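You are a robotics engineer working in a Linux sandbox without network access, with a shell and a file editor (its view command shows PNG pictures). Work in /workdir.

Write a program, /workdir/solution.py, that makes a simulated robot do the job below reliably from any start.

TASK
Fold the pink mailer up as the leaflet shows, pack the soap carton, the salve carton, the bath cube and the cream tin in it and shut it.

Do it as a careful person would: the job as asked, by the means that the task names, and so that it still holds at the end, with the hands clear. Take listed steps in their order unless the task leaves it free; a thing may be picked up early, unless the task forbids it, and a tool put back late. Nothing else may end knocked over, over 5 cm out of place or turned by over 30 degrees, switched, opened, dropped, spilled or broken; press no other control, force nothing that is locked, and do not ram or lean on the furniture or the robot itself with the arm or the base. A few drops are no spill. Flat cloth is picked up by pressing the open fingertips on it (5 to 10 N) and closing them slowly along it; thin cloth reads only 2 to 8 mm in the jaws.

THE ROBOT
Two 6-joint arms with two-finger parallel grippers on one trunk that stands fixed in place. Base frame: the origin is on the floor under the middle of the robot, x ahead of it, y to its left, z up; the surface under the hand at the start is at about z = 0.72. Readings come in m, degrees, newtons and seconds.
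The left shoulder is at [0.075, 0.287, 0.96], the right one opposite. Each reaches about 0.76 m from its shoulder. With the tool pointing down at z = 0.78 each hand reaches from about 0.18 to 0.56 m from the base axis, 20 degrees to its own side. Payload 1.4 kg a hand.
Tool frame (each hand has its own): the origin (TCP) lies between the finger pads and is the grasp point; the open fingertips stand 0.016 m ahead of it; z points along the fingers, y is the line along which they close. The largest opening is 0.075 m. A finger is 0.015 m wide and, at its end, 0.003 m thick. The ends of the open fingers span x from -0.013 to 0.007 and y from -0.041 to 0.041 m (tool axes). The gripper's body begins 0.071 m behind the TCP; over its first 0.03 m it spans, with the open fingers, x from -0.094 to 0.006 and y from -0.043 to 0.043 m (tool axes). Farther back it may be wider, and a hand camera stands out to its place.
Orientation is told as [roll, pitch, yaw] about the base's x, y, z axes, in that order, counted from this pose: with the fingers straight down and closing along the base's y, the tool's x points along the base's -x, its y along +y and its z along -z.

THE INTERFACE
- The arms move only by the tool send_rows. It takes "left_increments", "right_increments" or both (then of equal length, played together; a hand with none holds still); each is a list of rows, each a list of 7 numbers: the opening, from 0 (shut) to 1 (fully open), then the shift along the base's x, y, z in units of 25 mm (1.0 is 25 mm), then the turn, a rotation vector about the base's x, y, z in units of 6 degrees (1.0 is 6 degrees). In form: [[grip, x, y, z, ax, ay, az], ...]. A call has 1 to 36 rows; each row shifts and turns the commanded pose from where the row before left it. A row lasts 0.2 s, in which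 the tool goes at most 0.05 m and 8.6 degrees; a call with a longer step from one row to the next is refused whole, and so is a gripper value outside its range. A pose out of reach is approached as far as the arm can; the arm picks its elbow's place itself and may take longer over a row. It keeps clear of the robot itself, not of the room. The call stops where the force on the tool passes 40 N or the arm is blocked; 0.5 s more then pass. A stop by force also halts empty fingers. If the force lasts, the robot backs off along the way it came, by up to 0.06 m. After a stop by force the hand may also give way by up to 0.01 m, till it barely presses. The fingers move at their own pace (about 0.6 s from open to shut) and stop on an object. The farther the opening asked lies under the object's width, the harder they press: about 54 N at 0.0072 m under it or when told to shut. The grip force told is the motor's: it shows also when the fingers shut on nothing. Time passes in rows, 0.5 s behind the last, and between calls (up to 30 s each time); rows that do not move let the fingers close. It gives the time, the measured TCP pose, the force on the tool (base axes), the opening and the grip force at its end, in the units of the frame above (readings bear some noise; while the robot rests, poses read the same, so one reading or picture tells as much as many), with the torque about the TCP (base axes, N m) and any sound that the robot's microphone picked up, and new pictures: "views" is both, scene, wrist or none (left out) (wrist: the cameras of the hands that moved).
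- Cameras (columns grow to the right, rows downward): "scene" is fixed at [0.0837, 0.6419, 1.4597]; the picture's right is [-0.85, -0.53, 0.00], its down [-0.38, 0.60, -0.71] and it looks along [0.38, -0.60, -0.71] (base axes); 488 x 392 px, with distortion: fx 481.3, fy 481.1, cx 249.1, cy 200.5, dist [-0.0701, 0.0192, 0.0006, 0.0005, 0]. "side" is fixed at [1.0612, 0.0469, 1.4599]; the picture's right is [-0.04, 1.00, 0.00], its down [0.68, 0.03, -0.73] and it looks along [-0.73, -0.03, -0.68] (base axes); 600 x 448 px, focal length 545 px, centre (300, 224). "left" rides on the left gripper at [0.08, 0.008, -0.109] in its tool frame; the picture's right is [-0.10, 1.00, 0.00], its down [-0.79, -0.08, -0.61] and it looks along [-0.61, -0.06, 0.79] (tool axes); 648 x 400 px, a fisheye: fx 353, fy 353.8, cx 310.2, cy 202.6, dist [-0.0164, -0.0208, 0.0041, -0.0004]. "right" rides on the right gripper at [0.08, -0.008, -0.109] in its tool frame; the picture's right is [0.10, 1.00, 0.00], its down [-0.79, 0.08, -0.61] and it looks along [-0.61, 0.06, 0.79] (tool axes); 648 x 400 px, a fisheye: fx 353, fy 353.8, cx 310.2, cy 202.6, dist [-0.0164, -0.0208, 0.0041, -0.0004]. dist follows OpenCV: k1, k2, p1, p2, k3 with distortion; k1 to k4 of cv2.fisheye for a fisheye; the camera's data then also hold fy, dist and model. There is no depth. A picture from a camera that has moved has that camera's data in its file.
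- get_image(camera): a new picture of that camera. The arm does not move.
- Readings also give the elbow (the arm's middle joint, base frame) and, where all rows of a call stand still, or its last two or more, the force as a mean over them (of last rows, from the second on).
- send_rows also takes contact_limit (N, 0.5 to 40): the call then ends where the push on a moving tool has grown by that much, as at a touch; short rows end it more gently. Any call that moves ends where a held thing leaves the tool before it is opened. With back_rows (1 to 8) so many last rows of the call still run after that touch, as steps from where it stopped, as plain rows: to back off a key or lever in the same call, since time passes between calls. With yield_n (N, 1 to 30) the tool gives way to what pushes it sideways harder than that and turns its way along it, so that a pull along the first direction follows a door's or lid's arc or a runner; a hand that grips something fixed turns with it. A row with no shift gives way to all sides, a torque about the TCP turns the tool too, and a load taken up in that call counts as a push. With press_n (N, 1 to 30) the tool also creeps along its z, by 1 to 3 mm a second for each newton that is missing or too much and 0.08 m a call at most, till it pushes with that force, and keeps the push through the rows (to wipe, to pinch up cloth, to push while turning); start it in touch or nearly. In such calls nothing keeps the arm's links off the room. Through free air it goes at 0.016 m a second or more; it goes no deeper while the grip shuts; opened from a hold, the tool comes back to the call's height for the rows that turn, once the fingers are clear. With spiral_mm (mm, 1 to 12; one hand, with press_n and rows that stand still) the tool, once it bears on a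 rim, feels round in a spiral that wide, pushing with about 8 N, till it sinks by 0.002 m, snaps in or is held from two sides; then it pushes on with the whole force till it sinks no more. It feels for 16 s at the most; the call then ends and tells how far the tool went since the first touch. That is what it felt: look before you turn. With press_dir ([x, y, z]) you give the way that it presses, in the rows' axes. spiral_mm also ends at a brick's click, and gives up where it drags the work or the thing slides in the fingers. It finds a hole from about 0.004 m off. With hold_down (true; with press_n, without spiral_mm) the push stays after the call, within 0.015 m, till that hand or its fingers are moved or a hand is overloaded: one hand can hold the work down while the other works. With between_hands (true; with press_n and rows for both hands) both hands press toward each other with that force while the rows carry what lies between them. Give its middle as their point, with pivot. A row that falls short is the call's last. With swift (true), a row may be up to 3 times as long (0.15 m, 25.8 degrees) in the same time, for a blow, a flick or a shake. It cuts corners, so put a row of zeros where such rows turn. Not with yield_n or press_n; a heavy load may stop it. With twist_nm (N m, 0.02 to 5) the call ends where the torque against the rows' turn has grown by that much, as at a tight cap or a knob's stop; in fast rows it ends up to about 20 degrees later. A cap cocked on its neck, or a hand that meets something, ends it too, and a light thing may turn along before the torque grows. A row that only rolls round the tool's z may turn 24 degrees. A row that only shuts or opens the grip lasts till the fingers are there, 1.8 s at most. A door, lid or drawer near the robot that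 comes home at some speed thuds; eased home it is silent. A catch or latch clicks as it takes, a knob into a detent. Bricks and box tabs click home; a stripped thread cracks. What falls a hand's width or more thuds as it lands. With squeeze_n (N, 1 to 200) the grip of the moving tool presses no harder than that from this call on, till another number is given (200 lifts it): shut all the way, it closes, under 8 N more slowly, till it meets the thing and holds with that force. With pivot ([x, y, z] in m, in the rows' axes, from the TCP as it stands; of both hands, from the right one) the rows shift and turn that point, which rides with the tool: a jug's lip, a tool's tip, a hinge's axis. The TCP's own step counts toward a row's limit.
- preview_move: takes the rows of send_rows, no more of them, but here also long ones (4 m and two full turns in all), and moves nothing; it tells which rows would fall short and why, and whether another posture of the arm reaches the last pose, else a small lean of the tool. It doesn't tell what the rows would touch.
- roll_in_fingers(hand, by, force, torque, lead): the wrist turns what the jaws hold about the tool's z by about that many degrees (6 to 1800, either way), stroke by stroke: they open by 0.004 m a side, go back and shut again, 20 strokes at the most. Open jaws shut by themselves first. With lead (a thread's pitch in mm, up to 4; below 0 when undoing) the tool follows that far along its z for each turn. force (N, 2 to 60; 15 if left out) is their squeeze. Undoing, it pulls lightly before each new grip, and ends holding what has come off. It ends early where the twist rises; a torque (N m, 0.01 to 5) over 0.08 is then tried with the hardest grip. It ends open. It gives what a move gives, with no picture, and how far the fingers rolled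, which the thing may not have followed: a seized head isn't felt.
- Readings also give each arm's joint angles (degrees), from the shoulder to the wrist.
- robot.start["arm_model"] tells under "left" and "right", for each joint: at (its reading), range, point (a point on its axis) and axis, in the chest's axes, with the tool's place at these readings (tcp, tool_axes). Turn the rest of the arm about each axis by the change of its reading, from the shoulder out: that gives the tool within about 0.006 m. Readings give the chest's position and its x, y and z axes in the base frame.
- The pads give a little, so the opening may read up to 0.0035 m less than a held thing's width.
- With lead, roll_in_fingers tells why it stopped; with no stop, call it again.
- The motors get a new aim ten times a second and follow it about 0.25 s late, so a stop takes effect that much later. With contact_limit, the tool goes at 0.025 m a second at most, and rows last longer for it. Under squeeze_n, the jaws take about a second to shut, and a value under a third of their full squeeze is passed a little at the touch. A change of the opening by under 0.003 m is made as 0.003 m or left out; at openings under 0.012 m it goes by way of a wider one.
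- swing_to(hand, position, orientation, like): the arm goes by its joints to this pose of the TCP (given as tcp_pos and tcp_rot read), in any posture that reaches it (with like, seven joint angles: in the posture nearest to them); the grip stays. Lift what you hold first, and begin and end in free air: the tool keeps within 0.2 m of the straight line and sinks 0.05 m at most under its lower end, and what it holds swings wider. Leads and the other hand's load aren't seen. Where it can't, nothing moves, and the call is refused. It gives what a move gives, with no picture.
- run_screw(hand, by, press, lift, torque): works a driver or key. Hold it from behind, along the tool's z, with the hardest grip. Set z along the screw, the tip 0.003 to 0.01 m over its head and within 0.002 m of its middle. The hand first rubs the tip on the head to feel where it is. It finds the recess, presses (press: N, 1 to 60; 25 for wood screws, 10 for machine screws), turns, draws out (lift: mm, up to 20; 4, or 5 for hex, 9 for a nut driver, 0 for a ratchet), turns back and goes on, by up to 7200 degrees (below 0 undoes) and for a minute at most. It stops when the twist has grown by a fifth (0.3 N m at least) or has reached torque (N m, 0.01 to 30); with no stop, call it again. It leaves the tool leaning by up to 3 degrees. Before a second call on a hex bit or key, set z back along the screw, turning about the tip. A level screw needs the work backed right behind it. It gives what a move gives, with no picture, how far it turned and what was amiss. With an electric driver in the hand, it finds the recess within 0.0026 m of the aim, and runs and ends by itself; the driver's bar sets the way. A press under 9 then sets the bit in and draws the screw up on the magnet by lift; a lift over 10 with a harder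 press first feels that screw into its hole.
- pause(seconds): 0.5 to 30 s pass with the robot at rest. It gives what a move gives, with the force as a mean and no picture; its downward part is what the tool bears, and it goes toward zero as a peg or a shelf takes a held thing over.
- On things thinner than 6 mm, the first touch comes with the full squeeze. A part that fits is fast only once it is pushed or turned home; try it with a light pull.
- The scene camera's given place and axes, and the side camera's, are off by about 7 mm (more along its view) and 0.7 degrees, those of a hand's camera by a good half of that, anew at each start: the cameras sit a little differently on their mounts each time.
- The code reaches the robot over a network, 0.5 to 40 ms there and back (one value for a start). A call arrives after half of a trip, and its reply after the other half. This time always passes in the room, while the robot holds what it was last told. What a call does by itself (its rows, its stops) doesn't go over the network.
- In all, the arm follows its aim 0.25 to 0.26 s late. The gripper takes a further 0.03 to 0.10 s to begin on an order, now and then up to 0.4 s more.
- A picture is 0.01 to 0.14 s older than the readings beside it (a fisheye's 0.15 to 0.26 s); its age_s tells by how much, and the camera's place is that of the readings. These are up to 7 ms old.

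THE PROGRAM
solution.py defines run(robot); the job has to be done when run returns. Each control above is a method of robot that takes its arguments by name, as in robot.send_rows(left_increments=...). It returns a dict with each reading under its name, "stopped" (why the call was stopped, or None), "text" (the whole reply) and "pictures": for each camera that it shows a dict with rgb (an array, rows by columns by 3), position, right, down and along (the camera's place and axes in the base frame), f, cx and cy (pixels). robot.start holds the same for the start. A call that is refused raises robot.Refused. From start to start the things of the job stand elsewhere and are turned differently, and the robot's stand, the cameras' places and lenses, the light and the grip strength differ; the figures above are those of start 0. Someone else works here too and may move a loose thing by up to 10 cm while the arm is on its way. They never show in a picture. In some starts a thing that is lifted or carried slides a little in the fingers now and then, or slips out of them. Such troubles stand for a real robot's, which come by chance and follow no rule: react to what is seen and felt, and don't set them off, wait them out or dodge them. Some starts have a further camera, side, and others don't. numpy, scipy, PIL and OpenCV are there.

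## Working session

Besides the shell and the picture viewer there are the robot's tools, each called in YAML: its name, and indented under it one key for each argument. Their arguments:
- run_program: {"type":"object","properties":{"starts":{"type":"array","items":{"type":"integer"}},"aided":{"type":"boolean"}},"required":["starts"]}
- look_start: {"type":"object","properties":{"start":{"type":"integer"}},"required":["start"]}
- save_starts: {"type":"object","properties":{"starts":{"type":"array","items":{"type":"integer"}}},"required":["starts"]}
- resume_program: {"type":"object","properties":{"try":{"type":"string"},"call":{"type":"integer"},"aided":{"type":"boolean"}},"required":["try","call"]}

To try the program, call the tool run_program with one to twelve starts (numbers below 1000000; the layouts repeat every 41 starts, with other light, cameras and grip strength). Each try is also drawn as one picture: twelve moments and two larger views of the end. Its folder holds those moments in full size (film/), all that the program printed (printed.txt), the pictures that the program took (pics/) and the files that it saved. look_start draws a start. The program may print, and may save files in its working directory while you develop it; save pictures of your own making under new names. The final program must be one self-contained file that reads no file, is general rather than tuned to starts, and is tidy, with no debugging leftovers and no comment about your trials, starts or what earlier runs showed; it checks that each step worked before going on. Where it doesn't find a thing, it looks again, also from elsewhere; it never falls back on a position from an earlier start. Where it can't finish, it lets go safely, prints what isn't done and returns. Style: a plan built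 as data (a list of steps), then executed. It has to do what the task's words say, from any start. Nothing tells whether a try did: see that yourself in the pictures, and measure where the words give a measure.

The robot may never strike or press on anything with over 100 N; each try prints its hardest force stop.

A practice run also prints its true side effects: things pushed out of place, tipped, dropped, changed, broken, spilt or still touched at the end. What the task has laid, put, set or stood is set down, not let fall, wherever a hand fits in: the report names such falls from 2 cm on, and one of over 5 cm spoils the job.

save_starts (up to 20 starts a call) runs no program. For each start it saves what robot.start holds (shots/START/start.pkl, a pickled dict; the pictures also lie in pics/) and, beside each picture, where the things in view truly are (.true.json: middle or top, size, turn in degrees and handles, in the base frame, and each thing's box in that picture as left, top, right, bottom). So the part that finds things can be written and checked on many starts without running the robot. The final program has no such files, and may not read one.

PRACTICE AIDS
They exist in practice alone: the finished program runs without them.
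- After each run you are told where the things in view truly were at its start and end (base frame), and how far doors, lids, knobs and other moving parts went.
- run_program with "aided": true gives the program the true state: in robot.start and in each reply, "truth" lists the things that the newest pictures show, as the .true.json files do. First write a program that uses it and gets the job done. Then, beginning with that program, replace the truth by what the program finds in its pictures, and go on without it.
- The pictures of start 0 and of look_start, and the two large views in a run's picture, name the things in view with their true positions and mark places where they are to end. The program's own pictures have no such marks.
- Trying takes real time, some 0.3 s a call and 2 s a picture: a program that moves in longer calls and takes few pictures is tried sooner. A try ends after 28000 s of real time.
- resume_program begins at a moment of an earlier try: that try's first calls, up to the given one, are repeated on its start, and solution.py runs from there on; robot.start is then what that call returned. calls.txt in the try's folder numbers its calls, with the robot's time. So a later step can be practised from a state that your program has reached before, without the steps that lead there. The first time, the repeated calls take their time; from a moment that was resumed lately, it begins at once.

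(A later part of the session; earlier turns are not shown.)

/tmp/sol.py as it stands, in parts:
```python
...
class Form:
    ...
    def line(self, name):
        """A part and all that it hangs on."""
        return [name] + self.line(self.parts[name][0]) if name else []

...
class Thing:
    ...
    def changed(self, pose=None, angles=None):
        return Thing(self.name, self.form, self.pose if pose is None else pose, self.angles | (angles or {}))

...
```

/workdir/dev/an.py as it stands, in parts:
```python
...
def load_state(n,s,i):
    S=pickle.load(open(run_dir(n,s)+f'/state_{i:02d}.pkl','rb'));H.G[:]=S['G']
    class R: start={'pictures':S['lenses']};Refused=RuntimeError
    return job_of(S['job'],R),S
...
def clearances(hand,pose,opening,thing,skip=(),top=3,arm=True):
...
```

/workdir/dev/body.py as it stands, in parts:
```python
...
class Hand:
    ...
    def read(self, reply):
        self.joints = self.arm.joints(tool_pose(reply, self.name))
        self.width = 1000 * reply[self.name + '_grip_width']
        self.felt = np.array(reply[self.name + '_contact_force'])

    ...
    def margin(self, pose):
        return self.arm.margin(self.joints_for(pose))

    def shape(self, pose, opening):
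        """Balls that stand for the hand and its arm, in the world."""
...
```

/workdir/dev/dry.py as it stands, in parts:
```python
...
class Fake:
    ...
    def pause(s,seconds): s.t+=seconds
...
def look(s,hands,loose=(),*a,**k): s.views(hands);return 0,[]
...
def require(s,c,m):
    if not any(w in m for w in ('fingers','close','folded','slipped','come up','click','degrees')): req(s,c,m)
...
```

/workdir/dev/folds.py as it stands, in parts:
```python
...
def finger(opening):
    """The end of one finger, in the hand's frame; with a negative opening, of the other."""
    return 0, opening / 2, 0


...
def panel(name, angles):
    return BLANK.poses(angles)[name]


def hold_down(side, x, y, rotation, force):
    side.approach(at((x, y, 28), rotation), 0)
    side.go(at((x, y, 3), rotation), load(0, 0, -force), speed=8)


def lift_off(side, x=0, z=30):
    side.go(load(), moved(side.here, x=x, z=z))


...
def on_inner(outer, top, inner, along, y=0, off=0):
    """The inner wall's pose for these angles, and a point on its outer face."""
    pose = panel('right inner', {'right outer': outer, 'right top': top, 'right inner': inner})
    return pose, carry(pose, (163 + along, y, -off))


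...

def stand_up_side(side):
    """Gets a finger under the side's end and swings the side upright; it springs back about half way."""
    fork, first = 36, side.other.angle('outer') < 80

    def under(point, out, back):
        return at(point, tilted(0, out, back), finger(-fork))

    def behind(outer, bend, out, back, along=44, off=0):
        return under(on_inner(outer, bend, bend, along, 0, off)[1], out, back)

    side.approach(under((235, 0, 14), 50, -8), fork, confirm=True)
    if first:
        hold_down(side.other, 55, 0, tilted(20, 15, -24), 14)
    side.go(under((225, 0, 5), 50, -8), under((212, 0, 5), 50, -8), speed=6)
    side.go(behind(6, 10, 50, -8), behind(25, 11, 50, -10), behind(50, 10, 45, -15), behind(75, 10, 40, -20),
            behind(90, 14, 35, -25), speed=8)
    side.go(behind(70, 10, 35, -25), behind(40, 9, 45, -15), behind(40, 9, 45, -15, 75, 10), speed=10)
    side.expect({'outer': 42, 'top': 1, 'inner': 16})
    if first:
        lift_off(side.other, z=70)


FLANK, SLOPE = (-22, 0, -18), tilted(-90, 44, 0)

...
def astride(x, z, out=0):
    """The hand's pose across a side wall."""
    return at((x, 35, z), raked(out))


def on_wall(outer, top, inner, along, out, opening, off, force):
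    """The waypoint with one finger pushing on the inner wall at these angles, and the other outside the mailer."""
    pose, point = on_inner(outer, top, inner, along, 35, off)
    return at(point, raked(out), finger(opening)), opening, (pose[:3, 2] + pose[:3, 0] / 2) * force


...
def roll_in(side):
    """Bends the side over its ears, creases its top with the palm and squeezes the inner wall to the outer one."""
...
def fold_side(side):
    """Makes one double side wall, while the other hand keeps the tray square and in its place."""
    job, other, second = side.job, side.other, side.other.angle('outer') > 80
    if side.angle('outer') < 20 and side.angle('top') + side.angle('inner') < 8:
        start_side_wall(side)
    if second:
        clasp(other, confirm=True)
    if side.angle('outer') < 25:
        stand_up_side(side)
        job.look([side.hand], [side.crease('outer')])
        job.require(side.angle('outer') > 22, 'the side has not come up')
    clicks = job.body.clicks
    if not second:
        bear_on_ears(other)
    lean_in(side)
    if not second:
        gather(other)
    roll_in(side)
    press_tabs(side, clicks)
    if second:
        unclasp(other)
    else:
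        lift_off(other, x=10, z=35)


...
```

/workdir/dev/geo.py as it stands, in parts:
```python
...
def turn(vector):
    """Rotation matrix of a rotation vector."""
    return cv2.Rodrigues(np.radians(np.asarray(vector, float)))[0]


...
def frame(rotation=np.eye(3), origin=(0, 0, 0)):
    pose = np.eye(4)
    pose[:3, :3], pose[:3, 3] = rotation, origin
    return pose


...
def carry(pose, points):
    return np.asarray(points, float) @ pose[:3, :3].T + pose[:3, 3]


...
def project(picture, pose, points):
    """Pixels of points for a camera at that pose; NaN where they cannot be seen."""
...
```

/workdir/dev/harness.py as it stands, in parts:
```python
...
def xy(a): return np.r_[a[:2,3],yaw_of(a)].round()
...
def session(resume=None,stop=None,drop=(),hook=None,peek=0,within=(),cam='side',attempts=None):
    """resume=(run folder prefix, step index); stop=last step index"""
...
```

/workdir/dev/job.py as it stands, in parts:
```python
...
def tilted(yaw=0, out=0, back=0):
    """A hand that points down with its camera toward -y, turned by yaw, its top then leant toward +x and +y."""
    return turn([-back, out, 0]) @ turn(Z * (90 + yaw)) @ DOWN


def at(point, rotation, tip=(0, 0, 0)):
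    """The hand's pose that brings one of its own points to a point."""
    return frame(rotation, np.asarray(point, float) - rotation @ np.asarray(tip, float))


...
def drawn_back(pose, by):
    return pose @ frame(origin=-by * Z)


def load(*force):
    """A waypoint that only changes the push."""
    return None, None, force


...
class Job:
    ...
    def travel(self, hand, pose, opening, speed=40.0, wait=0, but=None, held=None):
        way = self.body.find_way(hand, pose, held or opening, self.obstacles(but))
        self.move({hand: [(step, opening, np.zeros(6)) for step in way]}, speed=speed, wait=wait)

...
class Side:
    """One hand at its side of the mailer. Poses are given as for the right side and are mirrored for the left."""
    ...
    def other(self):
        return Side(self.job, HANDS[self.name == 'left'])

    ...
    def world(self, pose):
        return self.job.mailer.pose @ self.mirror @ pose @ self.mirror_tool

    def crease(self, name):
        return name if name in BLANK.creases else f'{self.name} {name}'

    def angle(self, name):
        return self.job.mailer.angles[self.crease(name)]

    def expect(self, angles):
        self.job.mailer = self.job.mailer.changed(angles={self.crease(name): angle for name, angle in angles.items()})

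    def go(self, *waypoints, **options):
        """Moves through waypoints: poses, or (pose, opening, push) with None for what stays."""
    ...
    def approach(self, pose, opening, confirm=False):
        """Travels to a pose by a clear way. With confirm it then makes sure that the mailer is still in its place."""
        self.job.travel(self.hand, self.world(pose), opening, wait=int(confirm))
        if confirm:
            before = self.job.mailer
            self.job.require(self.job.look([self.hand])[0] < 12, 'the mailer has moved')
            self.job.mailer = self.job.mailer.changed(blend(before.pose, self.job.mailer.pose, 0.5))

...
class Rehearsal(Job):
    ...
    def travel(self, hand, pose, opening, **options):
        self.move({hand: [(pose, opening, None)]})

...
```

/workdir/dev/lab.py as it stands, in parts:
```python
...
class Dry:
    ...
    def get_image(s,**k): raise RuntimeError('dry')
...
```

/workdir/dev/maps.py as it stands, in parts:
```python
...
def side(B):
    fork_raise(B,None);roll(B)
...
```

```bash
cd /workdir/dev; cat harness.py; cat old/side_v1.py; cat an.py
```

```text
# development harness: logs, saves states, resumes
import plan as P, job as J
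from plan import *
import pickle,time,os,traceback,sys
np.set_printoptions(precision=1,suppress=True,linewidth=190)
def tname(k):
    k=k[12:];return k.replace('wall top','top').replace('lid wing','wing').replace(' flap','').replace(' wall','')
def short(k): return ''.join(w[0].upper() for w in k.split()[:-1])+k.split()[-1]
G=np.eye(4)
def tpose(t): return G@on_table(t['centre'][0]*1000,t['centre'][1]*1000,t['yaw'])
def diff(a,b): return np.r_[(a-b)[:2,3],wrap(yaw_of(a)-yaw_of(b),90)]
def xy(a): return np.r_[a[:2,3],yaw_of(a)].round()
class Spy:
    def __init__(s,robot,n=0,drop=()):
        s.robot,s.n,s.truth,s.fresh,s.Refused,s.drop=robot,n,{},{},robot.Refused,drop
        s.start=dict(robot.start);s.start['pictures']={k:v for k,v in robot.start.get('pictures',{}).items() if k not in drop}
        s.t=robot.start.get('t',0);s.note(robot.start);s.log=[];s.job=None;s.pics=0
    def note(s,r):
        s.t=r.get('t',s.t)
        for t in r.get('truth') or []: s.truth[t['name']]=t;s.fresh[t['name']]=s.n
    peek=0;shown={}
    def send_rows(s,**k):
        call=s.__getattr__('send_rows');keys=[x for x in k if x.endswith('_increments')];n=len(k[keys[0]])
        where=[x.name for x in traceback.extract_stack()]
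        if not s.peek or 'travel' in where or not any(w in where[-7:] for w in s.within): return call(**k)
        heard=None
        for a in range(0,n,s.peek):
            r=call(**dict(k,**{x:k[x][a:a+s.peek] for x in keys}));heard=r.get('heard') or heard
            o=f"    {s.n} {s.log[-1]['where'].split('/')[-1]} {min(n,a+s.peek)}/{n}"
            [s.get_image(camera=c) for c in s.cam.split()];m=s.truth.get('pink mailer');M=s.job.mailer.pose
            for x in keys:
                h=copy.copy(s.job.body.hands[x.split('_')[0]]);h.read(r);mi=np.diag([h.side,1,1,1])
                o+=f" {h.name[0]} {(mi@inverse(M)@h.pose)[:3,3]} w {h.width:.1f}"+(f" N {r[h.name+'_grasp_force']:.0f}" if r[h.name+'_grasp_force']>2 else '')
            if m:
                D=inverse(M)@tpose(m);D=np.r_[D[:2,3],yaw_of(D)]
                if np.abs(D-s.shown.get('box',0)).max()>1.5: o+=f' BOX {D.round()}';s.shown['box']=D
                if m['tilt']>1: o+=f" tilt {m['tilt']}"
            ch={c:v for c,v in s.angles().items() if abs(v-s.shown.get(c,0))>=2};s.shown.update(ch)
            print(o,*[f'{short(c)} {v:.0f}' for c,v in ch.items()])
            if r['stopped']: break
        return dict(r,heard=heard) if heard else r
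    def __getattr__(s,name):
        def call(**k):
            r=getattr(s.robot,name)(**k);s.n+=1;s.note(r);s.pics+=len(r.get('pictures',{}))
            f=[x for x in traceback.extract_stack() if x.filename.endswith(('folds.py','plan.py'))]
            where='/'.join(f'{x.name}:{x.lineno}' for x in f[-2:])
            s.log.append(dict({a:b for a,b in r.items() if a not in('pictures','text')},n=s.n,call=name,where=where,args=k,
                M=s.job.mailer and s.job.mailer.pose,goal={h.name:(h.goal,h.force,h.aim,h.wanted,h.way,h.opening) for h in s.job.body.hands.values()},A=s.job.mailer and s.job.mailer.angles))
            for x in r:
                if not x.startswith(('left','right','chest')) and x not in ('t','text','truth','pictures','stops so far') and not x.startswith('stopped ') and r[x]: print(f'   !! {s.n} {where} {x}: {str(r[x])[:90]}')
            return r
        return call
    def show(s,tag,side,names,cams='scene side left right'):
        [s.get_image(camera=c) for c in cams.split() if c in s.start['pictures']];job=s.job;F={tname(k):s.n-v for k,v in s.fresh.items()};A=s.angles()
        m=s.truth['pink mailer'];D=inverse(job.mailer.pose)@tpose(m)
        print('   ',s.n,tag,*[f'{short(k)} {A[k]}'+('' if F[k]<len(cams.split()) else '?') for k in map(side.crease,names)],'w',round(side.hand.width,1),round(job.body.reply[side.name+'_grasp_force']),(side.mirror@inverse(job.mailer.pose)@side.hand.pose)[:3,3],'box',xy(D),m['tilt'])
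    def angles(s): return {tname(k):t['now'] for k,t in s.truth.items() if 'now' in t}
def pack_view(v):
    p=dict(v.picture);p['rgb']=cv2.imencode('.png',p['rgb'])[1].tobytes();return dict(picture=p,pose=v.pose,doubt=v.doubt,balls=v.balls,hand=v.hand and v.hand.name)
def unpack_view(d):
    p=dict(d['picture']);p['rgb']=cv2.imdecode(np.frombuffer(p['rgb'],np.uint8),1);return View(p,d['pose'],d['doubt'],d['balls'],d['hand'])
def lite(t): return t and (t.name,t.pose,t.angles)
def heavy(t): return t and Thing(t[0],FORMS.get(t[0],BLANK),t[1],t[2])
def state_of(job):
    d=dict(job.__dict__);d.pop('robot');b=copy.copy(job.body);b.robot=None;b.reply=None;d['body']=b
    d['mailer']=lite(job.mailer);d['items']={k:lite(v) for k,v in job.items.items()};return d
def job_of(d,robot):
    job=Job.__new__(Job);job.__dict__.update(d);job.robot=job.body.robot=robot
    job.mailer=heavy(d['mailer']);job.items={k:heavy(v) for k,v in d['items'].items()};return job
def instrument(spy):
    os.makedirs('looks',exist_ok=True);last={}
    init=View.__init__
    def vinit(s,picture,pose,doubt,balls=(),hand=None): init(s,picture,pose,doubt,balls,hand);s.balls=balls
    View.__init__=vinit
    views0=Job.views;seen={}
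    def views(s,hands): seen['v']=views0(s,hands);return seen['v']
    Job.views=views
    look0=Job.look
    def look(s,hands,loose=(),*a,**k):
        before=s.mailer;t0=time.process_time()
        try: return look0(s,hands,loose,*a,**k)
        finally:
            A=spy.angles();m=spy.truth.get('pink mailer')
            pickle.dump(dict(views=[pack_view(v) for v in seen['v']],before=lite(before),after=lite(s.mailer),loose=loose,truth=spy.truth,G=G),open(f'looks/{spy.n:04d}.pkl','wb'))
            o=f'  {spy.n} look {"".join(h.name[0] for h in hands)} at {xy(s.mailer.pose)} moved {diff(s.mailer.pose,before.pose)}'
            if m: o+=f' ERR {diff(s.mailer.pose,tpose(m))}'+(f' tilt {m["tilt"]}' if m['tilt']>1 else '')
            o+=''.join(f' {short(c)} {s.mailer.angles[c]:.0f}'+(f'({A[c]:.0f})' if c in A else '') for c in loose)
            ch={c:a for c,a in A.items() if abs(a-last.get(c,0))>=5 and c not in loose};last.update(ch);last.update({c:A[c] for c in loose if c in A})
            if ch: o+=' |'+''.join(f' {short(c)} {a:.0f}~{s.mailer.angles[c]:.0f}' for c,a in ch.items())
            print(o)
    Job.look=look
    def loud(name):
        f=getattr(P,name)
        def g(job,*a,**k):
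            print(f'  {spy.n} {name}',*[xy(x) if np.shape(x)==(4,4) else getattr(x,'name',x) for x in a if np.ndim(x)==0 or np.shape(x)==(4,4)])
            try: return f(job,*a,**k)
            finally:
                if name=='pick_up':
                    t=spy.truth.get(a[1]);print('    item',xy(job.items[a[1]].pose),t and diff(job.items[a[1]].pose,tpose(t)),'w',round(a[0].width,1))
        setattr(P,name,g)
    for n in ('drag','set_aside','pick_up'): loud(n)
def session(resume=None,stop=None,drop=(),hook=None,peek=0,within=(),cam='side',attempts=None):
    """resume=(run folder prefix, step index); stop=last step index"""
    def run(robot):
        import glob
        t0=time.time();index=0;plan=None;real=sys.stdout;sys.stdout=open('out.txt','w',buffering=1)
        if resume:
            cands=[(pickle.load(open(f'/workdir/runs/{a}/state_{b:02d}.pkl','rb')),a,b) for a,b in (resume if isinstance(resume,list) else [resume])]
            S,a,index=min(cands,key=lambda c:sum(np.abs(h.arm.joints(tool_pose(robot.start,h.name))-h.joints).sum() for h in c[0]['job']['body'].hands.values()));print('resumed',a,index)
            spy=Spy(robot,S['n'],drop);spy.truth=S['truth'];G[:]=S.get('G',G);job=job_of(S['job'],spy)
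            spy.start['pictures']=S['lenses'];spy.job=job;instrument(spy)
            plan=rebuild(job,S['plan'])
        else:
            spy=Spy(robot,0,drop);job=Job(spy);spy.job=job;instrument(spy)
        spy.peek,spy.within,spy.cam=peek,within,cam
        if attempts: P.ATTEMPTS=attempts
        try:
            if not resume:
                plan=prepare(job);m=spy.truth.get('pink mailer')
                print('bearings',spy.n,round(spy.t),xy(job.mailer.pose),m and diff(job.mailer.pose,tpose(m)),'table',job.near,job.far,job.right,job.left,list(job.fixed))
                if m: G[:]=job.mailer.pose@inverse(tpose(m))
                print('  items',*[f'{xy(i.pose)}'+(f'{diff(i.pose,tpose(spy.truth[k]))}' if k in spy.truth else '') for k,i in job.items.items()])
                print('  plan',*[f'{xy(st.stance)} {st.steps[0].side}' for st,sp in plan if sp is st.steps[0]])
            if hook: return hook(job,plan,spy)
            while index<len(plan) and (stop is None or index<=stop):
                save(job,spy,plan,index)
                print(f'[{index}] call {spy.n} t {spy.t:.0f} real {time.time()-t0:.0f}: {plan[index][1].title} ({plan[index][1].side})')
                carry_out(job,*plan[index]);index+=1
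            save(job,spy,plan,index)
        except Trouble as e: print('STOPPED',e);job.let_go()
        except Exception: traceback.print_exc(file=sys.stdout)
        finally:
            pickle.dump(spy.log,open('log.pkl','wb'));print(f'end [{index}] call {spy.n} t {spy.t:.0f} real {time.time()-t0:.0f} cpu {time.process_time():.0f} pics {spy.pics}')
            sys.stdout=real;print(*[l for l in open('out.txt') if not l.startswith((' ','[','bear'))][-6:],sep='')
    return run
def save(job,spy,plan,index):
    lenses={k:{a:b for a,b in p.items() if a!='rgb'} for k,p in spy.start['pictures'].items()}
    pickle.dump(dict(job=state_of(job),n=spy.n,G=G,truth=spy.truth,lenses=lenses,plan=[(st.stance,sp.title,sp.side) for st,sp in plan]),open(f'state_{index:02d}.pkl','wb'))
def rebuild(job,saved):
    out=[];k=0
    for ways in stage_options(job):
        steps=next((w for w in ways if w[0].side==saved[k][2]),ways[0]);st=Stage(saved[k][0],steps);out+=[(st,s) for s in steps];k+=len(steps)
    return out
def astride(x, z, out=0):
    """The hand's pose across a side wall."""
    return at((x, -11, z), tilted(0, out, -27))


def on_wall(outer, top, inner, along, out, opening, off, force):
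    """The waypoint with one finger pushing on the inner wall at these angles, and the other outside the mailer."""
    pose, point = on_inner(outer, top, inner, along, -11, off)
    return at(point, tilted(0, out, -27), finger(opening)), opening, (pose[:3, 2] + pose[:3, 0] / 2) * force


def lean_in(side):
    """Brings the side nearly upright, so that it has passed the lid's wing."""
    rest, top, inner = map(side.angle, ('outer', 'top', 'inner'))
    out = max(20, 42 - (top + inner - 17) / 4)
    side.approach(*on_wall(rest, top, inner, 23, out, 60, 16, 0)[:2])
    side.go(on_wall(rest + 2, top, inner, 23, out, 60, 3, 0), on_wall(74, top + 3, inner + 3, 22, out - 7, 60, 2, 0.8), speed=6)


def over_fold(z, force, out=45, opening=19):
    """The waypoint with one fingertip against the outer wall at that height, and the other finger across the fold."""
    return at((99, -11, z), tilted(0, out, -27), finger(-opening)), opening, (-3 - force / 5, 0, -force)


def crease_top(side):
    """Bends the side over its ears and presses right on the fold, so that the top crease takes the bend."""
    if side.angle('top') + side.angle('inner') < 60:
        side.go(on_wall(90, 14, 26, 19, 35, 52, 1, 3), on_wall(90, 38, 32, 16, 40, 38, 0, 4.5), speed=5)
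    side.expect({'outer': 50, 'top': 45, 'inner': 40})
    side.go(over_fold(56, 5), speed=3, wait=1)
    side.go(over_fold(49, 13), over_fold(42, 22), speed=2, wait=2)
    side.go(over_fold(43, 4), speed=2)


def roll_in(side):
    """Leads the inner wall down into the tray and squeezes the two walls together."""
    side.go(on_wall(90, 96, 38, 20, 25, 34, 0, 2.5), on_wall(90, 98, 44, 33, 6, 46, 0, 2.4), (astride(90, 18), 46, (1.5, 0, -2.5)),
            (astride(86, 11), 40, (1.5, 0, -2)), speed=5, wait=1)
    side.go((astride(91, 12, 8), 19, (0, 0, -1)), (astride(95, 11, 3), 0, ()), wait=3, speed=1.5, squeeze_n=200)
    for _ in range(3):
        if side.hand.width > 11.5:
            side.go(*(astride(95, 10, out) for out in (8, -4, 8, 0)), wait=1, speed=3)
    side.job.require(6 < side.hand.width < 11.5, 'the side wall does not close')


def stroke_down(side, squeeze, force):
    """Grips the wall with cocked fingers, so that the inner one bites, and drives the inner wall down."""
    def cocked(z, opening, out=-13):
        return at((91, -11, z), tilted(0, out, -27), finger(opening))

    side.go(load(), (cocked(15, 17, -7), 17), (cocked(26, 20), 20), speed=4, wait=1, squeeze_n=200)
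    side.go(jaws(0), wait=4, squeeze_n=squeeze)
    side.go((cocked(23, 15), None, (0, 0, -force / 2)), (cocked(20, 15), None, (0, 0, -force)), speed=1.5, wait=2)
    side.go((cocked(22, 15), None, ()))


def press_tabs(side, clicks):
    """Works the inner wall's tabs into their slots and presses on the wall till they have clicked."""
    for x in (92, 94, 90.5):
        for squeeze, force in ((16, 22), (22, 26)):
            if side.job.body.clicks == clicks:
                stroke_down(side, squeeze, force)
        side.expect({'outer': 90, 'top': 88, 'inner': 92})
        side.go((astride(95, 18, -3), 24, ()), astride(95, 45), astride(94, 76), (astride(x, 74), 0), speed=9, wait=2, squeeze_n=200)
        side.go(astride(x, 63), load(0, 0, -24), wait=2, speed=4)
        side.go(load(), astride(x, 76), speed=8)
        if side.job.body.clicks > clicks:
            break
        side.go((astride(95, 76), 30), astride(95, 16), speed=9)
    side.job.require(side.job.body.clicks > clicks, 'the tabs do not click')
    side.go(moved(astride(96, 90), y=-10))


# analysis helpers
from harness import *
import harness as H,glob
def run_dir(n,s): return glob.glob(f'/workdir/runs/{n:03d}_start{s}')[0]
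def load_log(n,s): return pickle.load(open(run_dir(n,s)+'/log.pkl','rb'))
def load_state(n,s,i):
    S=pickle.load(open(run_dir(n,s)+f'/state_{i:02d}.pkl','rb'));H.G[:]=S['G']
    class R: start={'pictures':S['lenses']};Refused=RuntimeError
    return job_of(S['job'],R),S
def local(job,e,name,M=None):
    h=job.body.hands[name];h.read(e);M=e['M'] if M is None else M;m=np.diag([h.side,1,1,1])
    return m@inverse(M)@h.pose@np.diag([1,h.side,1,1]),m@inverse(M)@e['goal'][name][0]@np.diag([1,h.side,1,1])
def trace(n,s,a,b,i=0):
    job,S=load_state(n,s,i)
    for e in load_log(n,s):
        if a<=e['n']<=b and e['call']=='send_rows':
            o=f"{e['n']} {e['where'].split('/')[-1]}"
            for name in HANDS:
                if name+'_increments' in e['args']:
                    p,g=local(job,e,name);o+=f" {name[0]} {p[:3,3]} off {(p-g)[:3,3]} w {e[name+'_grip_width']*1000:.1f}"
            print(o)
PARTS=list(BLANK.parts)
def label(hand,opening,i):
    n=len(hand_shape(2*round(float(opening)/2),hand.side));hs=hand_shape(2*round(float(opening)/2),hand.side)
    if i>=n: return ['upper','fore','wrist','yoke','link'][sum(int(i-n>=k) for k in (8,17,18,19))]
    return str(hs[i].round().astype(int).tolist())
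def clearances(hand,pose,opening,thing,skip=(),top=3,arm=True):
    if arm: s=hand.shape(pose,opening)
    else: hs=hand_shape(2*round(float(opening)/2),hand.side);s=np.c_[carry(pose,hs[:,:3]),hs[:,3]]
    out=[((s[:,2]-s[:,3]).min(),'table',label(hand,opening,(s[:,2]-s[:,3]).argmin()))]
    for k,name in enumerate(PARTS):
        if name in skip: continue
        d=cKDTree(thing.points[BLANK.cloud_part==k]).query(s[:,:3])[0]-s[:,3]-1.4;out.append((d.min(),short(name),label(hand,opening,d.argmin())))
    return ' '.join(f'{b}:{a:.0f}{c}' for a,b,c in sorted(out)[:top])
```

```bash
cd /workdir/dev; cp folds.py old/folds_v2.py; cat dry.py; python3 - <<'EOF'
import re
s=open('folds.py').read()
a=s.index('def stand_up_side'); b=s.index('FLANK, SLOPE')
new='''DEPTH = 5


def crease_top(side):
    """Swings the side up, clamps its inner crease flat and bends the top crease alone, far past a right angle."""
    fork, first = 42, side.other.angle('outer') < 80

    def under(point, out, back):
        return at(point, tilted(0, out, back), finger(-fork))

    def behind(outer, along, out, back):
        return under(on_inner(outer, 8, 10, along, -11)[1], out, back)

    def clamped(outer, top, opening=0, force=0):
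        pose = panel('right top', {'right outer': outer, 'right top': top})
        grip = at((156.3 + DEPTH, -11, 0 if opening else CARD / 2), turn(Y * 90) @ tilted(0, 0, -27), finger(-opening))
        return pose @ grip, opening, turn(-Y * outer) @ Z * force

    side.approach(under((235, -11, 14), 50, -8), fork, confirm=True)
    if first:
        hold_down(side.other, 55, 0, tilted(20, 15, -24), 14)
    side.go(under((225, -11, 5), 50, -8), under((212, -11, 5), 50, -8), speed=6)
    side.go(behind(6, 44, 50, -8), behind(25, 42, 48, -10), behind(50, 34, 38, -17), behind(72, 20, 20, -24),
            clamped(84, 0, fork, 1.5), speed=8)
    side.go(*(clamped(84, 0, fork * share, 1.5) for share in (0.75, 0.5, 0.25, 0)), wait=4)
    side.job.require(1.2 < side.hand.width < 4, 'the side is not in the fingers')
    side.go(clamped(70, 15, 0, -2), clamped(45, 48, 0, -3.5), clamped(22, 85, 0, -4), clamped(8, 112, 0, -4), speed=6)
    side.job.pause(4)
    side.go(clamped(25, 85, 0, -1), clamped(60, 58, 0, 1.5), speed=6)
    side.go((clamped(45, 60)[0], 30, ()), drawn_back(clamped(40, 62)[0], 80), speed=8)
    side.expect({'outer': 35, 'top': 58, 'inner': 10})
    if first:
        lift_off(side.other, z=70)


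'''
s=s[:a]+new+s[b:]
a=s.index('def roll_in'); b=s.index('def press_tabs')
s=s[:a]+'''def roll_in(side):
    """Leads the inner wall over the ears and down into the tray, and squeezes it to the outer one."""
    side.go(on_wall(90, 72, 22, 20, 30, 46, 1, 2.5), on_wall(90, 82, 38, 25, 18, 44, 0, 2.5),
            on_wall(90, 88, 52, 33, 6, 46, 0, 2.4), speed=5)
    side.expect({'outer': 50, 'top': 60, 'inner': 45})
    side.go((astride(86, 25), 38, (0, 0, -1.5)), (astride(92, 24), 17, (0, 0, -1)), (astride(95, 22), 0, ()),
            wait=3, speed=2, squeeze_n=200)
    side.job.require(6 < side.hand.width < 11.5, 'the side wall does not close')


'''+s[b:]
s=s.replace('''    if side.angle('outer') < 25:
        stand_up_side(side)
        job.look([side.hand], [side.crease('outer')])
        job.require(side.angle('outer') > 22, 'the side has not come up')
''','''    if side.angle('top') < 30:
        crease_top(side)
        job.look([side.hand], [side.crease('outer')])
''')
open('folds.py','w').write(s)
EOF
time python3 dry.py 3
```

```text
# offline run with a perfect robot and no vision
import harness as H
from harness import *
import glob,json,body as Bd
def truth_of(s):
    T={}
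    for f in glob.glob(f'/workdir/shots/{s}/pics/*.true.json'):
        for t in json.load(open(f))['things']: T[t['name']]=t
    return T
class Fake:
    class Refused(Exception): pass
    def __init__(s,start): s.start=start;s.t=0;s.n=0;s.pics=0
    def send_rows(s,**k):
        s.t+=0.5+0.2*len(k.get('left_increments') or k['right_increments']);s.n+=1;return dict(stopped=None,heard='click')
    def pause(s,seconds): s.t+=seconds
def take(s,r):
    s.clicks+=1
    for h in s.hands.values(): h.joints=h.wanted;h.width=h.opening
Body.take=take
def views(s,hands): s.robot.pics+=len(hands)+2;return []
Job.views=views
def look(s,hands,loose=(),*a,**k): s.views(hands);return 0,[]
Job.look=look
req=Job.require
def require(s,c,m):
    if not any(w in m for w in ('fingers','close','folded','slipped','come up','click','degrees')): req(s,c,m)
Job.require=require
P.find_item=lambda item,*a:item
Job.view=lambda s,*a:type('V',(),{'agreement':lambda s,t:[999,0]})()
def start(s):
    d=pickle.load(open(f'/workdir/shots/{s}/start.pkl','rb'));T=truth_of(s);job=Job(Fake(d))
    job.mailer=Thing('mailer',BLANK,tpose(T['pink mailer']));job.calibrated=True
    job.items={k:Thing(k,FORMS[k],tpose(T[k])) for k in GOODS}
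    views=[View(p,inverse(TABLE)@camera_pose(p),(1,1)) for k,p in d['pictures'].items() if k in('scene','side')]
    near,far,job.right,job.left=map_table(views,job.mailer);job.near=round(near/50)*50.;job.far=job.near+430
    return job
def dry(s,verbose=False):
    t0=time.time();job=start(s);out=[];m0=xy(job.mailer.pose)
    keep={}
    for n in ('drag','set_aside'):
        keep[n]=getattr(P,n)
        setattr(P,n,(lambda n:lambda job,*a:(out.append('D' if n=='drag' else 'A'+a[0][:2]),keep[n](job,*a))[1])(n))
    P.ATTEMPTS=1;P.print=lambda *a:out.append('!!'+str(a[0]))
    try:
        job.stand_back(*job.body.hands.values())
        plan=[(st,sp) for st in make_plan(job) for sp in st.steps]
        out+=[f'{xy(st.stance)}{st.steps[0].side[0]}' for st,sp in plan if sp is st.steps[0]]
        for i,(st,sp) in enumerate(plan):
            out.append(str(i));carry_out(job,st,sp)
    except Trouble as e: out.append('STOP '+str(e))
    except Exception: out.append(traceback.format_exc())
    for n in keep: setattr(P,n,keep[n])
    print(s,m0,job.near,*out,f'| t {job.robot.t:.0f} n {job.robot.n} p {job.robot.pics} cpu {time.time()-t0:.0f}',flush=True)
    return job
if __name__=='__main__':
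    for s in sys.argv[1:]: dry(int(s))
3 [449. 122. -95.] 300.0 [382.  74. -64.]l [ 382.  105. -115.]l [424. -20. -92.]l 0 D Aso 1 D 2 Asa Acr D 3 4 5 6 !!fold the right side wall: the arms would meet STOP could not fold the right side wall | t 453 n 147 p 109 cpu 25
real	0m25.644s
user	0m25.591s
sys	0m0.096s
```

```bash
cd /workdir/dev; cat > /tmp/t.py <<'EOF'
from an import *
job,S=load_state(88,3,6)
print(xy(job.mailer.pose),job.mailer.angles)
side=Side(job,'right');o=side.other
def clamped(outer,top,back=-27,y=-11):
    pose = panel('right top', {'right outer': outer, 'right top': top})
    return pose@at((161.3,y,CARD/2), turn(Y * 90) @ tilted(0, 0, back))
holds={'hold':at((55,0,3),tilted(20,15,-24)),'hold2':at((70,0,3),tilted(20,22,-24)),'hold3':at((140,0,3),tilted(60,20,-10)),'clasp':at((95, -12, 39), tilted(0, 0, -28)),'ears':at((99, 0, 60), SLOPE, FLANK)}
for out,top in((84,0),(70,15),(45,48),(22,85),(8,112),(4,112),(25,85),(60,58),(45,58),(35,58)):
    p=side.world(clamped(out,top));h=side.hand
    s=h.shape(p,2)
    print(out,top,'out',90-out-top,'margin',round(h.margin(p)),{k:round(gap(s,o.hand.shape(o.world(v),0))) for k,v in holds.items()},clearances(h,p,2,job.mailer.changed(angles={'right outer':out,'right top':top}),skip=('right top','right inner','right outer')))
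EOF
python3 - < /tmp/t.py
```

```text
[423.  -3. -91.] {'front': np.float64(76.9407874139357), 'back': np.float64(68.90216330762095), 'lid': np.float64(0.00016234781013174104), 'tuck': np.float64(1.5154417404816209e-05), 'right front ear': np.float64(89.81568399530748), 'right back ear': np.float64(88.16406758010275), 'right outer': np.float64(-0.00011127579352080986), 'right top': 2, 'right inner': np.float64(12.526493038094618), 'right wing': np.float64(6.55600914684337e-05), 'left front ear': np.float64(85.79840759227973), 'left back ear': np.float64(88.23136638906989), 'left outer': np.float64(9.670979569632813e-05), 'left top': 2, 'left inner': np.float64(12.868882021728325), 'left wing': np.float64(-1.1637267316037863)}
84 0 out 6 margin 54 {'hold': 48, 'hold2': 72, 'hold3': 107, 'clasp': 75, 'ears': 136} RFear:8[6, 4, 0, 0] RBear:28[-6, 4, 0, 0] front:45[8, 8, -25, 0]
70 15 out 5 margin 53 {'hold': 57, 'hold2': 82, 'hold3': 118, 'clasp': 88, 'ears': 145} RFear:19[6, 4, 0, 0] RBear:32[-6, 4, 0, 0] front:46[8, 8, -25, 0]
45 48 out -3 margin 54 {'hold': 60, 'hold2': 84, 'hold3': 126, 'clasp': 89, 'ears': 146} RFear:32[9, 15, -43, 0] RBear:42[-19, 6, -15, 0] front:43[10, 24, -57, 0]
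22 85 out -17 margin 60 {'hold': 40, 'hold2': 66, 'hold3': 116, 'clasp': 55, 'ears': 111} RFear:8[10, 46, -68, 0] front:16[10, 65, -68, 0] table:24[6, 4, 0, 0]
8 112 out -30 margin 49 {'hold': 16, 'hold2': 25, 'hold3': 67, 'clasp': 23, 'ears': 78} RFear:0[-21, 29, -63, 0] front:4[10, 65, -88, 0] table:10[6, 4, 0, 0]
4 112 out -26 margin 53 {'hold': 26, 'hold2': 38, 'hold3': 82, 'clasp': 37, 'ears': 89} RFear:3[-21, 29, -63, 0] front:4[10, 65, -88, 0] table:6[6, 4, 0, 0]
25 85 out -20 margin 58 {'hold': 33, 'hold2': 60, 'hold3': 111, 'clasp': 44, 'ears': 99} RFear:10[10, 46, -68, 0] front:15[10, 65, -68, 0] table:27[6, 4, 0, 0]
60 58 out -28 margin 51 {'hold': -15, 'hold2': 26, 'hold3': 78, 'clasp': -9, 'ears': 46} RFear:16[8, 11, -35, 0] front:22[10, 65, -68, 0] RBear:29[-19, 6, -15, 0]
45 58 out -13 margin 60 {'hold': 40, 'hold2': 66, 'hold3': 111, 'clasp': 52, 'ears': 113} RFear:25[9, 15, -43, 0] front:32[10, 65, -68, 0] RBear:37[-28, 8, -25, 0]
35 58 out -3 margin 53 {'hold': 63, 'hold2': 89, 'hold3': 132, 'clasp': 97, 'ears': 150} RFear:31[10, 46, -68, 0] front:37[10, 65, -68, 0] table:37[6, 4, 0, 0]
```

```bash
cd /workdir/dev; cat > /tmp/t.py <<'EOF'
from an import *
job,S=load_state(88,3,6)
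side=Side(job,'right');o=side.other
def clamped(outer,top,back=-27,y=-11):
    pose = panel('right top', {'right outer': outer, 'right top': top})
    return pose@at((161.3,y,CARD/2), turn(Y * 90) @ tilted(0, 0, back))
holds={'hold2':at((70,0,3),tilted(20,22,-24)),'clasp':at((95, -12, 39), tilted(0, 0, -28)),'clasp10':at((95, -12, 39), tilted(0, 10, -28))}
for back,y in((-27,-11),(-20,-11),(-27,0),(-15,-20)):
  print(back,y)
  for out,top in((84,0),(3,105),(3,112),(12,105),(25,105)):
    p=side.world(clamped(out,top,back,y));h=side.hand
    s=h.shape(p,2)
    print('  ',out,top,'m',round(h.margin(p)),{k:round(gap(s,o.hand.shape(o.world(v),0))) for k,v in holds.items()},clearances(h,p,2,job.mailer.changed(angles={'right outer':out,'right top':top,'front':85,'back':90}),skip=('right top','right inner','right outer'),top=4))
EOF
python3 - < /tmp/t.py
```

```text
-27 -11
   84 0 m 54 {'hold2': 72, 'clasp': 75, 'clasp10': 89} RFear:10[6, 4, 0, 0] tuck:11[-94, 46, -68, 0] lid:12[-94, 28, -68, 0] Rwing:15[-94, 28, -68, 0]
   3 105 m 60 {'hold2': 68, 'clasp': 62, 'clasp10': 81} front:-1[10, 65, -88, 0] RFear:2[10, 46, -68, 0] table:5[6, 4, 0, 0] Rwing:11[-94, 28, -68, 0]
   3 112 m 54 {'hold2': 41, 'clasp': 40, 'clasp10': 54} front:1[10, 46, -88, 0] RFear:4[-21, 29, -63, 0] table:5[6, 4, 0, 0] Rwing:11[-94, -28, -68, 0]
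   12 105 m 52 {'hold2': 39, 'clasp': 36, 'clasp10': 48} front:1[10, 65, -88, 0] RFear:4[-7, 28, -68, 0] Rwing:11[-94, -28, -68, 0] lid:11[-94, 46, -68, 0]
   25 105 m 42 {'hold2': 0, 'clasp': -10, 'clasp10': -1} RFear:1[-6, 24, -57, 0] front:1[10, 46, -88, 0] Rwing:11[-94, -9, -68, 0] lid:11[-94, -9, -68, 0]
-20 -11
   84 0 m 62 {'hold2': 70, 'clasp': 76, 'clasp10': 90} lid:-0[-94, 28, -68, 0] tuck:0[-94, 46, -68, 0] Rwing:3[-94, 28, -68, 0] RFear:10[6, 4, 0, 0]
   3 105 m 63 {'hold2': 64, 'clasp': 62, 'clasp10': 78} tuck:-7yoke Rwing:-1[-94, -9, -68, 0] lid:1[-94, 65, -68, 0] RFear:4[10, 46, -68, 0]
   3 112 m 57 {'hold2': 36, 'clasp': 34, 'clasp10': 51} tuck:-6yoke lid:-1yoke Rwing:0[-94, 9, -68, 0] RFear:5[-7, 28, -68, 0]
   12 105 m 54 {'hold2': 33, 'clasp': 28, 'clasp10': 44} tuck:-5yoke Rwing:-1[-94, -9, -68, 0] lid:-1[-94, 28, -68, 0] RFear:4[-6, 29, -63, 0]
   25 105 m 37 {'hold2': -13, 'clasp': -19, 'clasp10': -2} lid:-2yoke tuck:-2yoke RFear:1[-6, 24, -57, 0] back:1[-94, 65, -68, 0]
-27 0
   84 0 m 57 {'hold2': 70, 'clasp': 76, 'clasp10': 89} tuck:1[-94, 46, -68, 0] lid:5[-94, 28, -68, 0] Rwing:7[-84, 29, -63, 0] RFear:14[6, 4, 0, 0]
   3 105 m 60 {'hold2': 68, 'clasp': 63, 'clasp10': 81} Rwing:1[-94, 28, -68, 0] RFear:1[10, 46, -68, 0] lid:2[-94, 46, -68, 0] table:5[6, 4, 0, 0]
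   3 112 m 54 {'hold2': 40, 'clasp': 39, 'clasp10': 54} Rwing:-0[-94, -28, -68, 0] lid:0[-94, 28, -68, 0] table:5[6, 4, 0, 0] RFear:5[10, 28, -88, 0]
   12 105 m 52 {'hold2': 37, 'clasp': 34, 'clasp10': 48} Rwing:1[-94, -28, -68, 0] lid:1[-94, 46, -68, 0] RFear:4[-6, 29, -63, 0] tuck:7yoke
   25 105 m 42 {'hold2': -5, 'clasp': -13, 'clasp10': 0} Rwing:1[-94, -9, -68, 0] lid:1[-94, -9, -68, 0] RFear:1[-6, 24, -57, 0] back:7[-94, 65, -68, 0]
-15 -20
   84 0 m 62 {'hold2': 69, 'clasp': 77, 'clasp10': 91} lid:-0[-94, 65, -68, 0] Rwing:1[-94, 28, -68, 0] tuck:3[-94, 65, -68, 0] RFear:8[6, 4, 0, 0]
   3 105 m 57 {'hold2': 63, 'clasp': 60, 'clasp10': 77} tuck:-15yoke lid:-2yoke Rwing:0[-94, 9, -68, 0] RFear:3[10, 46, -68, 0]
   3 112 m 51 {'hold2': 34, 'clasp': 33, 'clasp10': 50} tuck:-13yoke lid:-10yoke Rwing:-0[-94, 28, -68, 0] back:3[-94, 65, -68, 0]
   12 105 m 47 {'hold2': 31, 'clasp': 26, 'clasp10': 43} tuck:-13yoke lid:-7yoke Rwing:-0[-94, 9, -68, 0] RFear:3[-6, 29, -63, 0]
   25 105 m 30 {'hold2': -16, 'clasp': -19, 'clasp10': -3} lid:-8yoke tuck:-8yoke Rwing:-1[-94, -46, -68, 0] back:1[-94, 65, -68, 0]
```

```bash
cd /workdir; ls runs/107_start3 runs/107_start3/film runs/107_start3/pics | head -60; ls dev/old pics | head -60
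```

```text
runs/107_start3:
calls.txt
film
film.png
log.pkl
looks
out.txt
pics
printed.txt
solution.py
state_06.pkl

runs/107_start3/film:
00_665s.png
01_670s.png
02_670s.png
03_691s.png
04_697s.png
05_697s.png
06_720s.png
07_720s.png
08_726s.png
09_756s.png
10_756s.png
11_756s.png

runs/107_start3/pics:
383_side.json
383_side.png
385_right.json
385_right.png
386_scene.json
386_scene.png
387_side.json
387_side.png
394_right.json
394_right.png
395_scene.json
395_scene.png
396_side.json
396_side.png
398_left.json
398_left.png
399_scene.json
399_scene.png
400_side.json
400_side.png
408_scene.json
408_scene.png
409_side.json
409_side.png
416_scene.json
416_scene.png
417_side.json
417_side.png
427_left.json
427_left.png
428_right.json
428_right.png
429_scene.json
dev/old:
body.py
folds_v2.py
geo.py
kin.py
model.py
side_v1.py

pics:
```

```bash
cd /workdir; python3 - <<'EOF'
import cv2,numpy as np
ims=[cv2.imread(f'runs/107_start3/pics/{n}.png') for n in ('387_side','400_side','409_side')]
out=np.hstack([cv2.resize(i[40:340,60:540],None,fx=1.3,fy=1.3,interpolation=cv2.INTER_CUBIC) for i in ims[:2]])
cv2.imwrite('/tmp/a.png',out)
EOF
```

```text
(no output)
```

View /tmp/a.png

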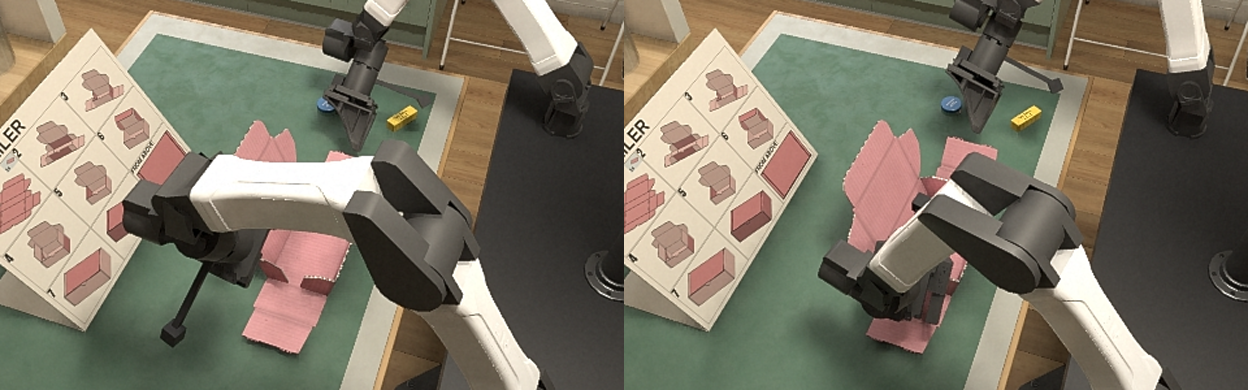

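```bash
cd /workdir; cat > solution.py <<'EOF'
import sys; sys.path.insert(0,'/workdir/dev')
from harness import *
def hook(job,plan,spy):
    L,R=job.body.left,job.body.right
    out=[]
    job.travel(L,frame(turn(X*-35)@turn(Z*-90)@DOWN,(330,110,300)),OPEN,wait=1)
    for k,(yaw,pitch) in enumerate(((0,0),(90,0),(-90,0),(45,0))):
        try:
            job.travel(R,frame(turn(Z*yaw)@DOWN,(330,-75,215)),2.7,wait=3)
        except Trouble as e: print(e);continue
        p=spy.get_image(camera='left')['pictures']['left']
        out.append((p,L.pose@L.camera,R.pose,R.width))
    pickle.dump(out,open('grip.pkl','wb'))
run=session(resume=('088_start3',6),hook=hook)
EOF
cd dev; cat > /tmp/t.py <<'EOF'
from an import *
job,S=load_state(88,3,6)
L,R=job.body.left,job.body.right
pic=S['lenses']['left']
import itertools
best=[]
for yaw,roll,pitch,x,y,z in itertools.product((-90,-60,-30,0,30),(-30,-45,-60,-75),(0,-20),(280,330,380),(80,120,160),(200,260,320)):
    p=frame(turn(X*roll)@turn(Y*pitch)@turn(Z*yaw)@DOWN,(x,y,z))
    if L.margin(p)<8: continue
    c=p@L.camera;t=np.array([330,-75,290.])
    uv=project(pic,c,t);d=np.linalg.norm(c[:3,3]-t)
    if abs(uv[0]-310)<120 and 60<uv[1]<170: best.append((round(d),round(c[2,3]),yaw,roll,pitch,x,y,z,uv.round()))
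for b in sorted(best,key=lambda b:b[0]+2*abs(b[1]-270))[:8]: print(b)
for yaw in (0,90,-90,45): print(R.margin(frame(turn(Z*yaw)@DOWN,(330,-75,215))))
EOF
python3 - < /tmp/t.py
```

```text
(289, 269, -60, -75, -20, 330, 80, 320, array([246.,  69.]))
(296, 265, -90, -75, -20, 380, 80, 320, array([191., 117.]))
(298, 274, -60, -75, 0, 380, 80, 320, array([252.,  68.]))
(298, 265, -90, -75, -20, 330, 80, 320, array([250., 102.]))
(300, 274, -60, -75, 0, 330, 80, 320, array([307.,  90.]))
(301, 266, -90, -75, 0, 330, 80, 320, array([314.,  91.]))
(307, 269, -60, -75, -20, 280, 80, 320, array([300.,  84.]))
(300, 275, 0, -75, -20, 280, 80, 260, array([230.,  89.]))
12.343905348232951
12.908350033368365
-6.709517635417853
11.38713025090776
```

```bash
cd /workdir; cat > solution.py <<'EOF'
import sys; sys.path.insert(0,'/workdir/dev')
from harness import *
def hook(job,plan,spy):
    L,R=job.body.left,job.body.right
    out=[]
    job.travel(L,frame(turn(X*-75)@turn(Z*-90)@DOWN,(330,95,320)),OPEN,wait=1)
    for k,(yaw,pitch) in enumerate(((0,0),(45,0),(90,0),(-50,0))):
        try:
            job.travel(R,frame(turn(Z*yaw)@DOWN,(330,-60,205)),3,wait=3)
        except Trouble as e: print(e);continue
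        p=spy.get_image(camera='left')['pictures']['left']
        out.append((p,L.pose@L.camera,R.pose,R.width))
    pickle.dump(out,open('grip.pkl','wb'))
run=session(resume=('088_start3',6),hook=hook)
EOF
```

```text
(no output)
```

resume_program:
  try: "088_start3"
  call: 337
  aided: true

```text
start 3: the program ran to its end; ended at 686 s after 9 calls; force stops 0; side effects: none; picture: runs/108_start3/film.png
truly, at the start (base frame, m): pink mailer middle [0.449, 0.122, 0.721], turned -95.0 degrees; soap carton middle [0.391, 0.396, 0.73], turned -108.0 degrees; pink mailer inside top [0.453, 0.121, 0.723], turned -95.0 degrees; salve carton middle [0.347, -0.232, 0.73], turned -91.0 degrees; bath cube middle [0.456, 0.406, 0.731], turned -93.0 degrees; cream tin middle [0.476, -0.248, 0.729], turned -112.0 degrees; pink mailer right front ear middle [0.356, 0.011, 0.721], turned to -0.0 degrees (shut 90.0, open 0.0); pink mailer right inner wall middle [0.431, -0.069, 0.721], turned to 0.0 degrees (shut 90.0, open 0.0); pink mailer right wall top middle [0.434, -0.037, 0.721], turned to 0.0 degrees (shut 90.0, open 0.0); pink mailer right outer wall middle [0.437, -0.005, 0.721], turned to -0.0 degrees (shut 90.0, open 0.0); pink mailer right back ear middle [0.519, -0.004, 0.721], turned to 0.0 degrees (shut 90.0, open 0.0); pink mailer front wall middle [0.367, 0.13, 0.721], turned to 0.0 degrees (shut 90.0, open 0.0); pink mailer back wall middle [0.532, 0.114, 0.721], turned to -0.0 degrees (shut 90.0, open 0.0); pink mailer right lid wing middle [0.603, -0.002, 0.721], turned to 0.0 degrees (shut 90.0, open 0.0); pink mailer left front ear middle [0.379, 0.248, 0.721], turned to -0.0 degrees (shut 90.0, open 0.0); pink mailer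 lid middle [0.613, 0.106, 0.721], turned to -0.0 degrees (shut 90.0, open 0.0)
truly, at the end (base frame, m): pink mailer middle [0.421, -0.007, 0.721], turned -91.0 degrees; soap carton middle [0.353, 0.423, 0.73], turned -108.0 degrees; pink mailer inside top [0.425, -0.007, 0.723], turned -91.0 degrees; salve carton middle [0.352, -0.366, 0.73], turned -121.0 degrees; bath cube middle [0.456, 0.406, 0.731], turned -93.0 degrees; cream tin middle [0.512, -0.354, 0.729], turned -110.0 degrees; pink mailer right front ear middle [0.381, -0.103, 0.754], turned to 84.7 degrees (shut 90.0, open 0.0); pink mailer front wall middle [0.36, -0.006, 0.749], turned to 75.8 degrees (shut 90.0, open 0.0); pink mailer right lid wing middle [0.513, -0.118, 0.825], turned to 0.0 degrees (shut 90.0, open 0.0); pink mailer tuck flap middle [0.544, -0.01, 0.897], turned to -0.0 degrees (shut 90.0, open 0.0); pink mailer lid middle [0.516, -0.01, 0.824], turned to -0.1 degrees (shut 90.0, open 0.0); pink mailer right back ear middle [0.461, -0.107, 0.756], turned to 80.0 degrees (shut 90.0, open 0.0); pink mailer left front ear middle [0.386, 0.092, 0.754], turned to 82.2 degrees (shut 90.0, open 0.0); pink mailer right outer wall middle [0.418, -0.135, 0.722], turned to 0.0 degrees (shut 90.0, open 0.0); pink mailer back wall middle [0.486, -0.009, 0.749], turned to 68.6 degrees (shut 90.0, open 0.0); pink mailer right wall top middle [0.417, -0.167, 0.722], turned to -0.4 degrees (shut 90.0, open 0.0)
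truly, parts that move: pink mailer right front ear turns from 90 (shut) to 0 (open) degrees: -0 at the start, -0 to 84.7 on the way, 84.7 at the end; pink mailer right inner wall turns from 90 (shut) to 0 (open) degrees: 0 at the start, 0 to 13.8 on the way, 13.8 at the end; pink mailer right wall top turns from 90 (shut) to 0 (open) degrees: 0 at the start, -0.4 to 0 on the way, -0.4 at the end; pink mailer right outer wall turns from 90 (shut) to 0 (open) degrees: -0 at the start, -0 to -0 on the way, 0 at the end; pink mailer right back ear turns from 90 (shut) to 0 (open) degrees: 0 at the start, 0 to 80 on the way, 80 at the end; pink mailer front wall turns from 90 (shut) to 0 (open) degrees: 0 at the start, 0 to 75.8 on the way, 75.8 at the end; pink mailer back wall turns from 90 (shut) to 0 (open) degrees: -0 at the start, -0 to 68.6 on the way, 68.6 at the end; pink mailer right lid wing turns from 90 (shut) to 0 (open) degrees: 0 at the start, 0 to 0 on the way, 0 at the end
resumed 088_start3 6
end [6] call 346 t 686 real 22 cpu 1 pics 4
```

```bash
cd /workdir/dev; cat > /tmp/t.py <<'EOF'
from an import *
out=pickle.load(open('/workdir/runs/108_start3/grip.pkl','rb'))
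ims=[]
for p,c,pose,w in out:
    im=p['rgb'][...,::-1].copy()
    uv0=project(p,c,carry(pose,(-44,0,-60)))
    x0,y0=int(uv0[0]-110),max(0,int(uv0[1]-90))
    S=3
    crop=cv2.resize(im[y0:y0+180,x0:x0+220],None,fx=S,fy=S,interpolation=cv2.INTER_CUBIC)
    crop=np.clip((crop/255.)**0.6*255,0,255).astype(np.uint8)
    cs=np.array(list(itertools.product((-94,10),(-65,65),(-68,-88))),float)
    uv=(project(p,c,carry(pose,cs))-[x0,y0]+0.5)*S
    for i in range(8):
        for j in range(i):
            if (cs[i]!=cs[j]).sum()==1: cv2.line(crop,tuple(uv[i].astype(int)),tuple(uv[j].astype(int)),(0,255,255),1)
    u=(project(p,c,carry(pose,(0,0,0)))-[x0,y0]+0.5)*S;cv2.circle(crop,tuple(u.astype(int)),3,(0,0,255),-1)
    ims.append(cv2.resize(crop,(660,540)))
cv2.imwrite('/tmp/a.png',np.vstack([np.hstack(ims[:2]),np.hstack(ims[2:4])]))
EOF
python3 - < /tmp/t.py
```

```text
(no output)
```

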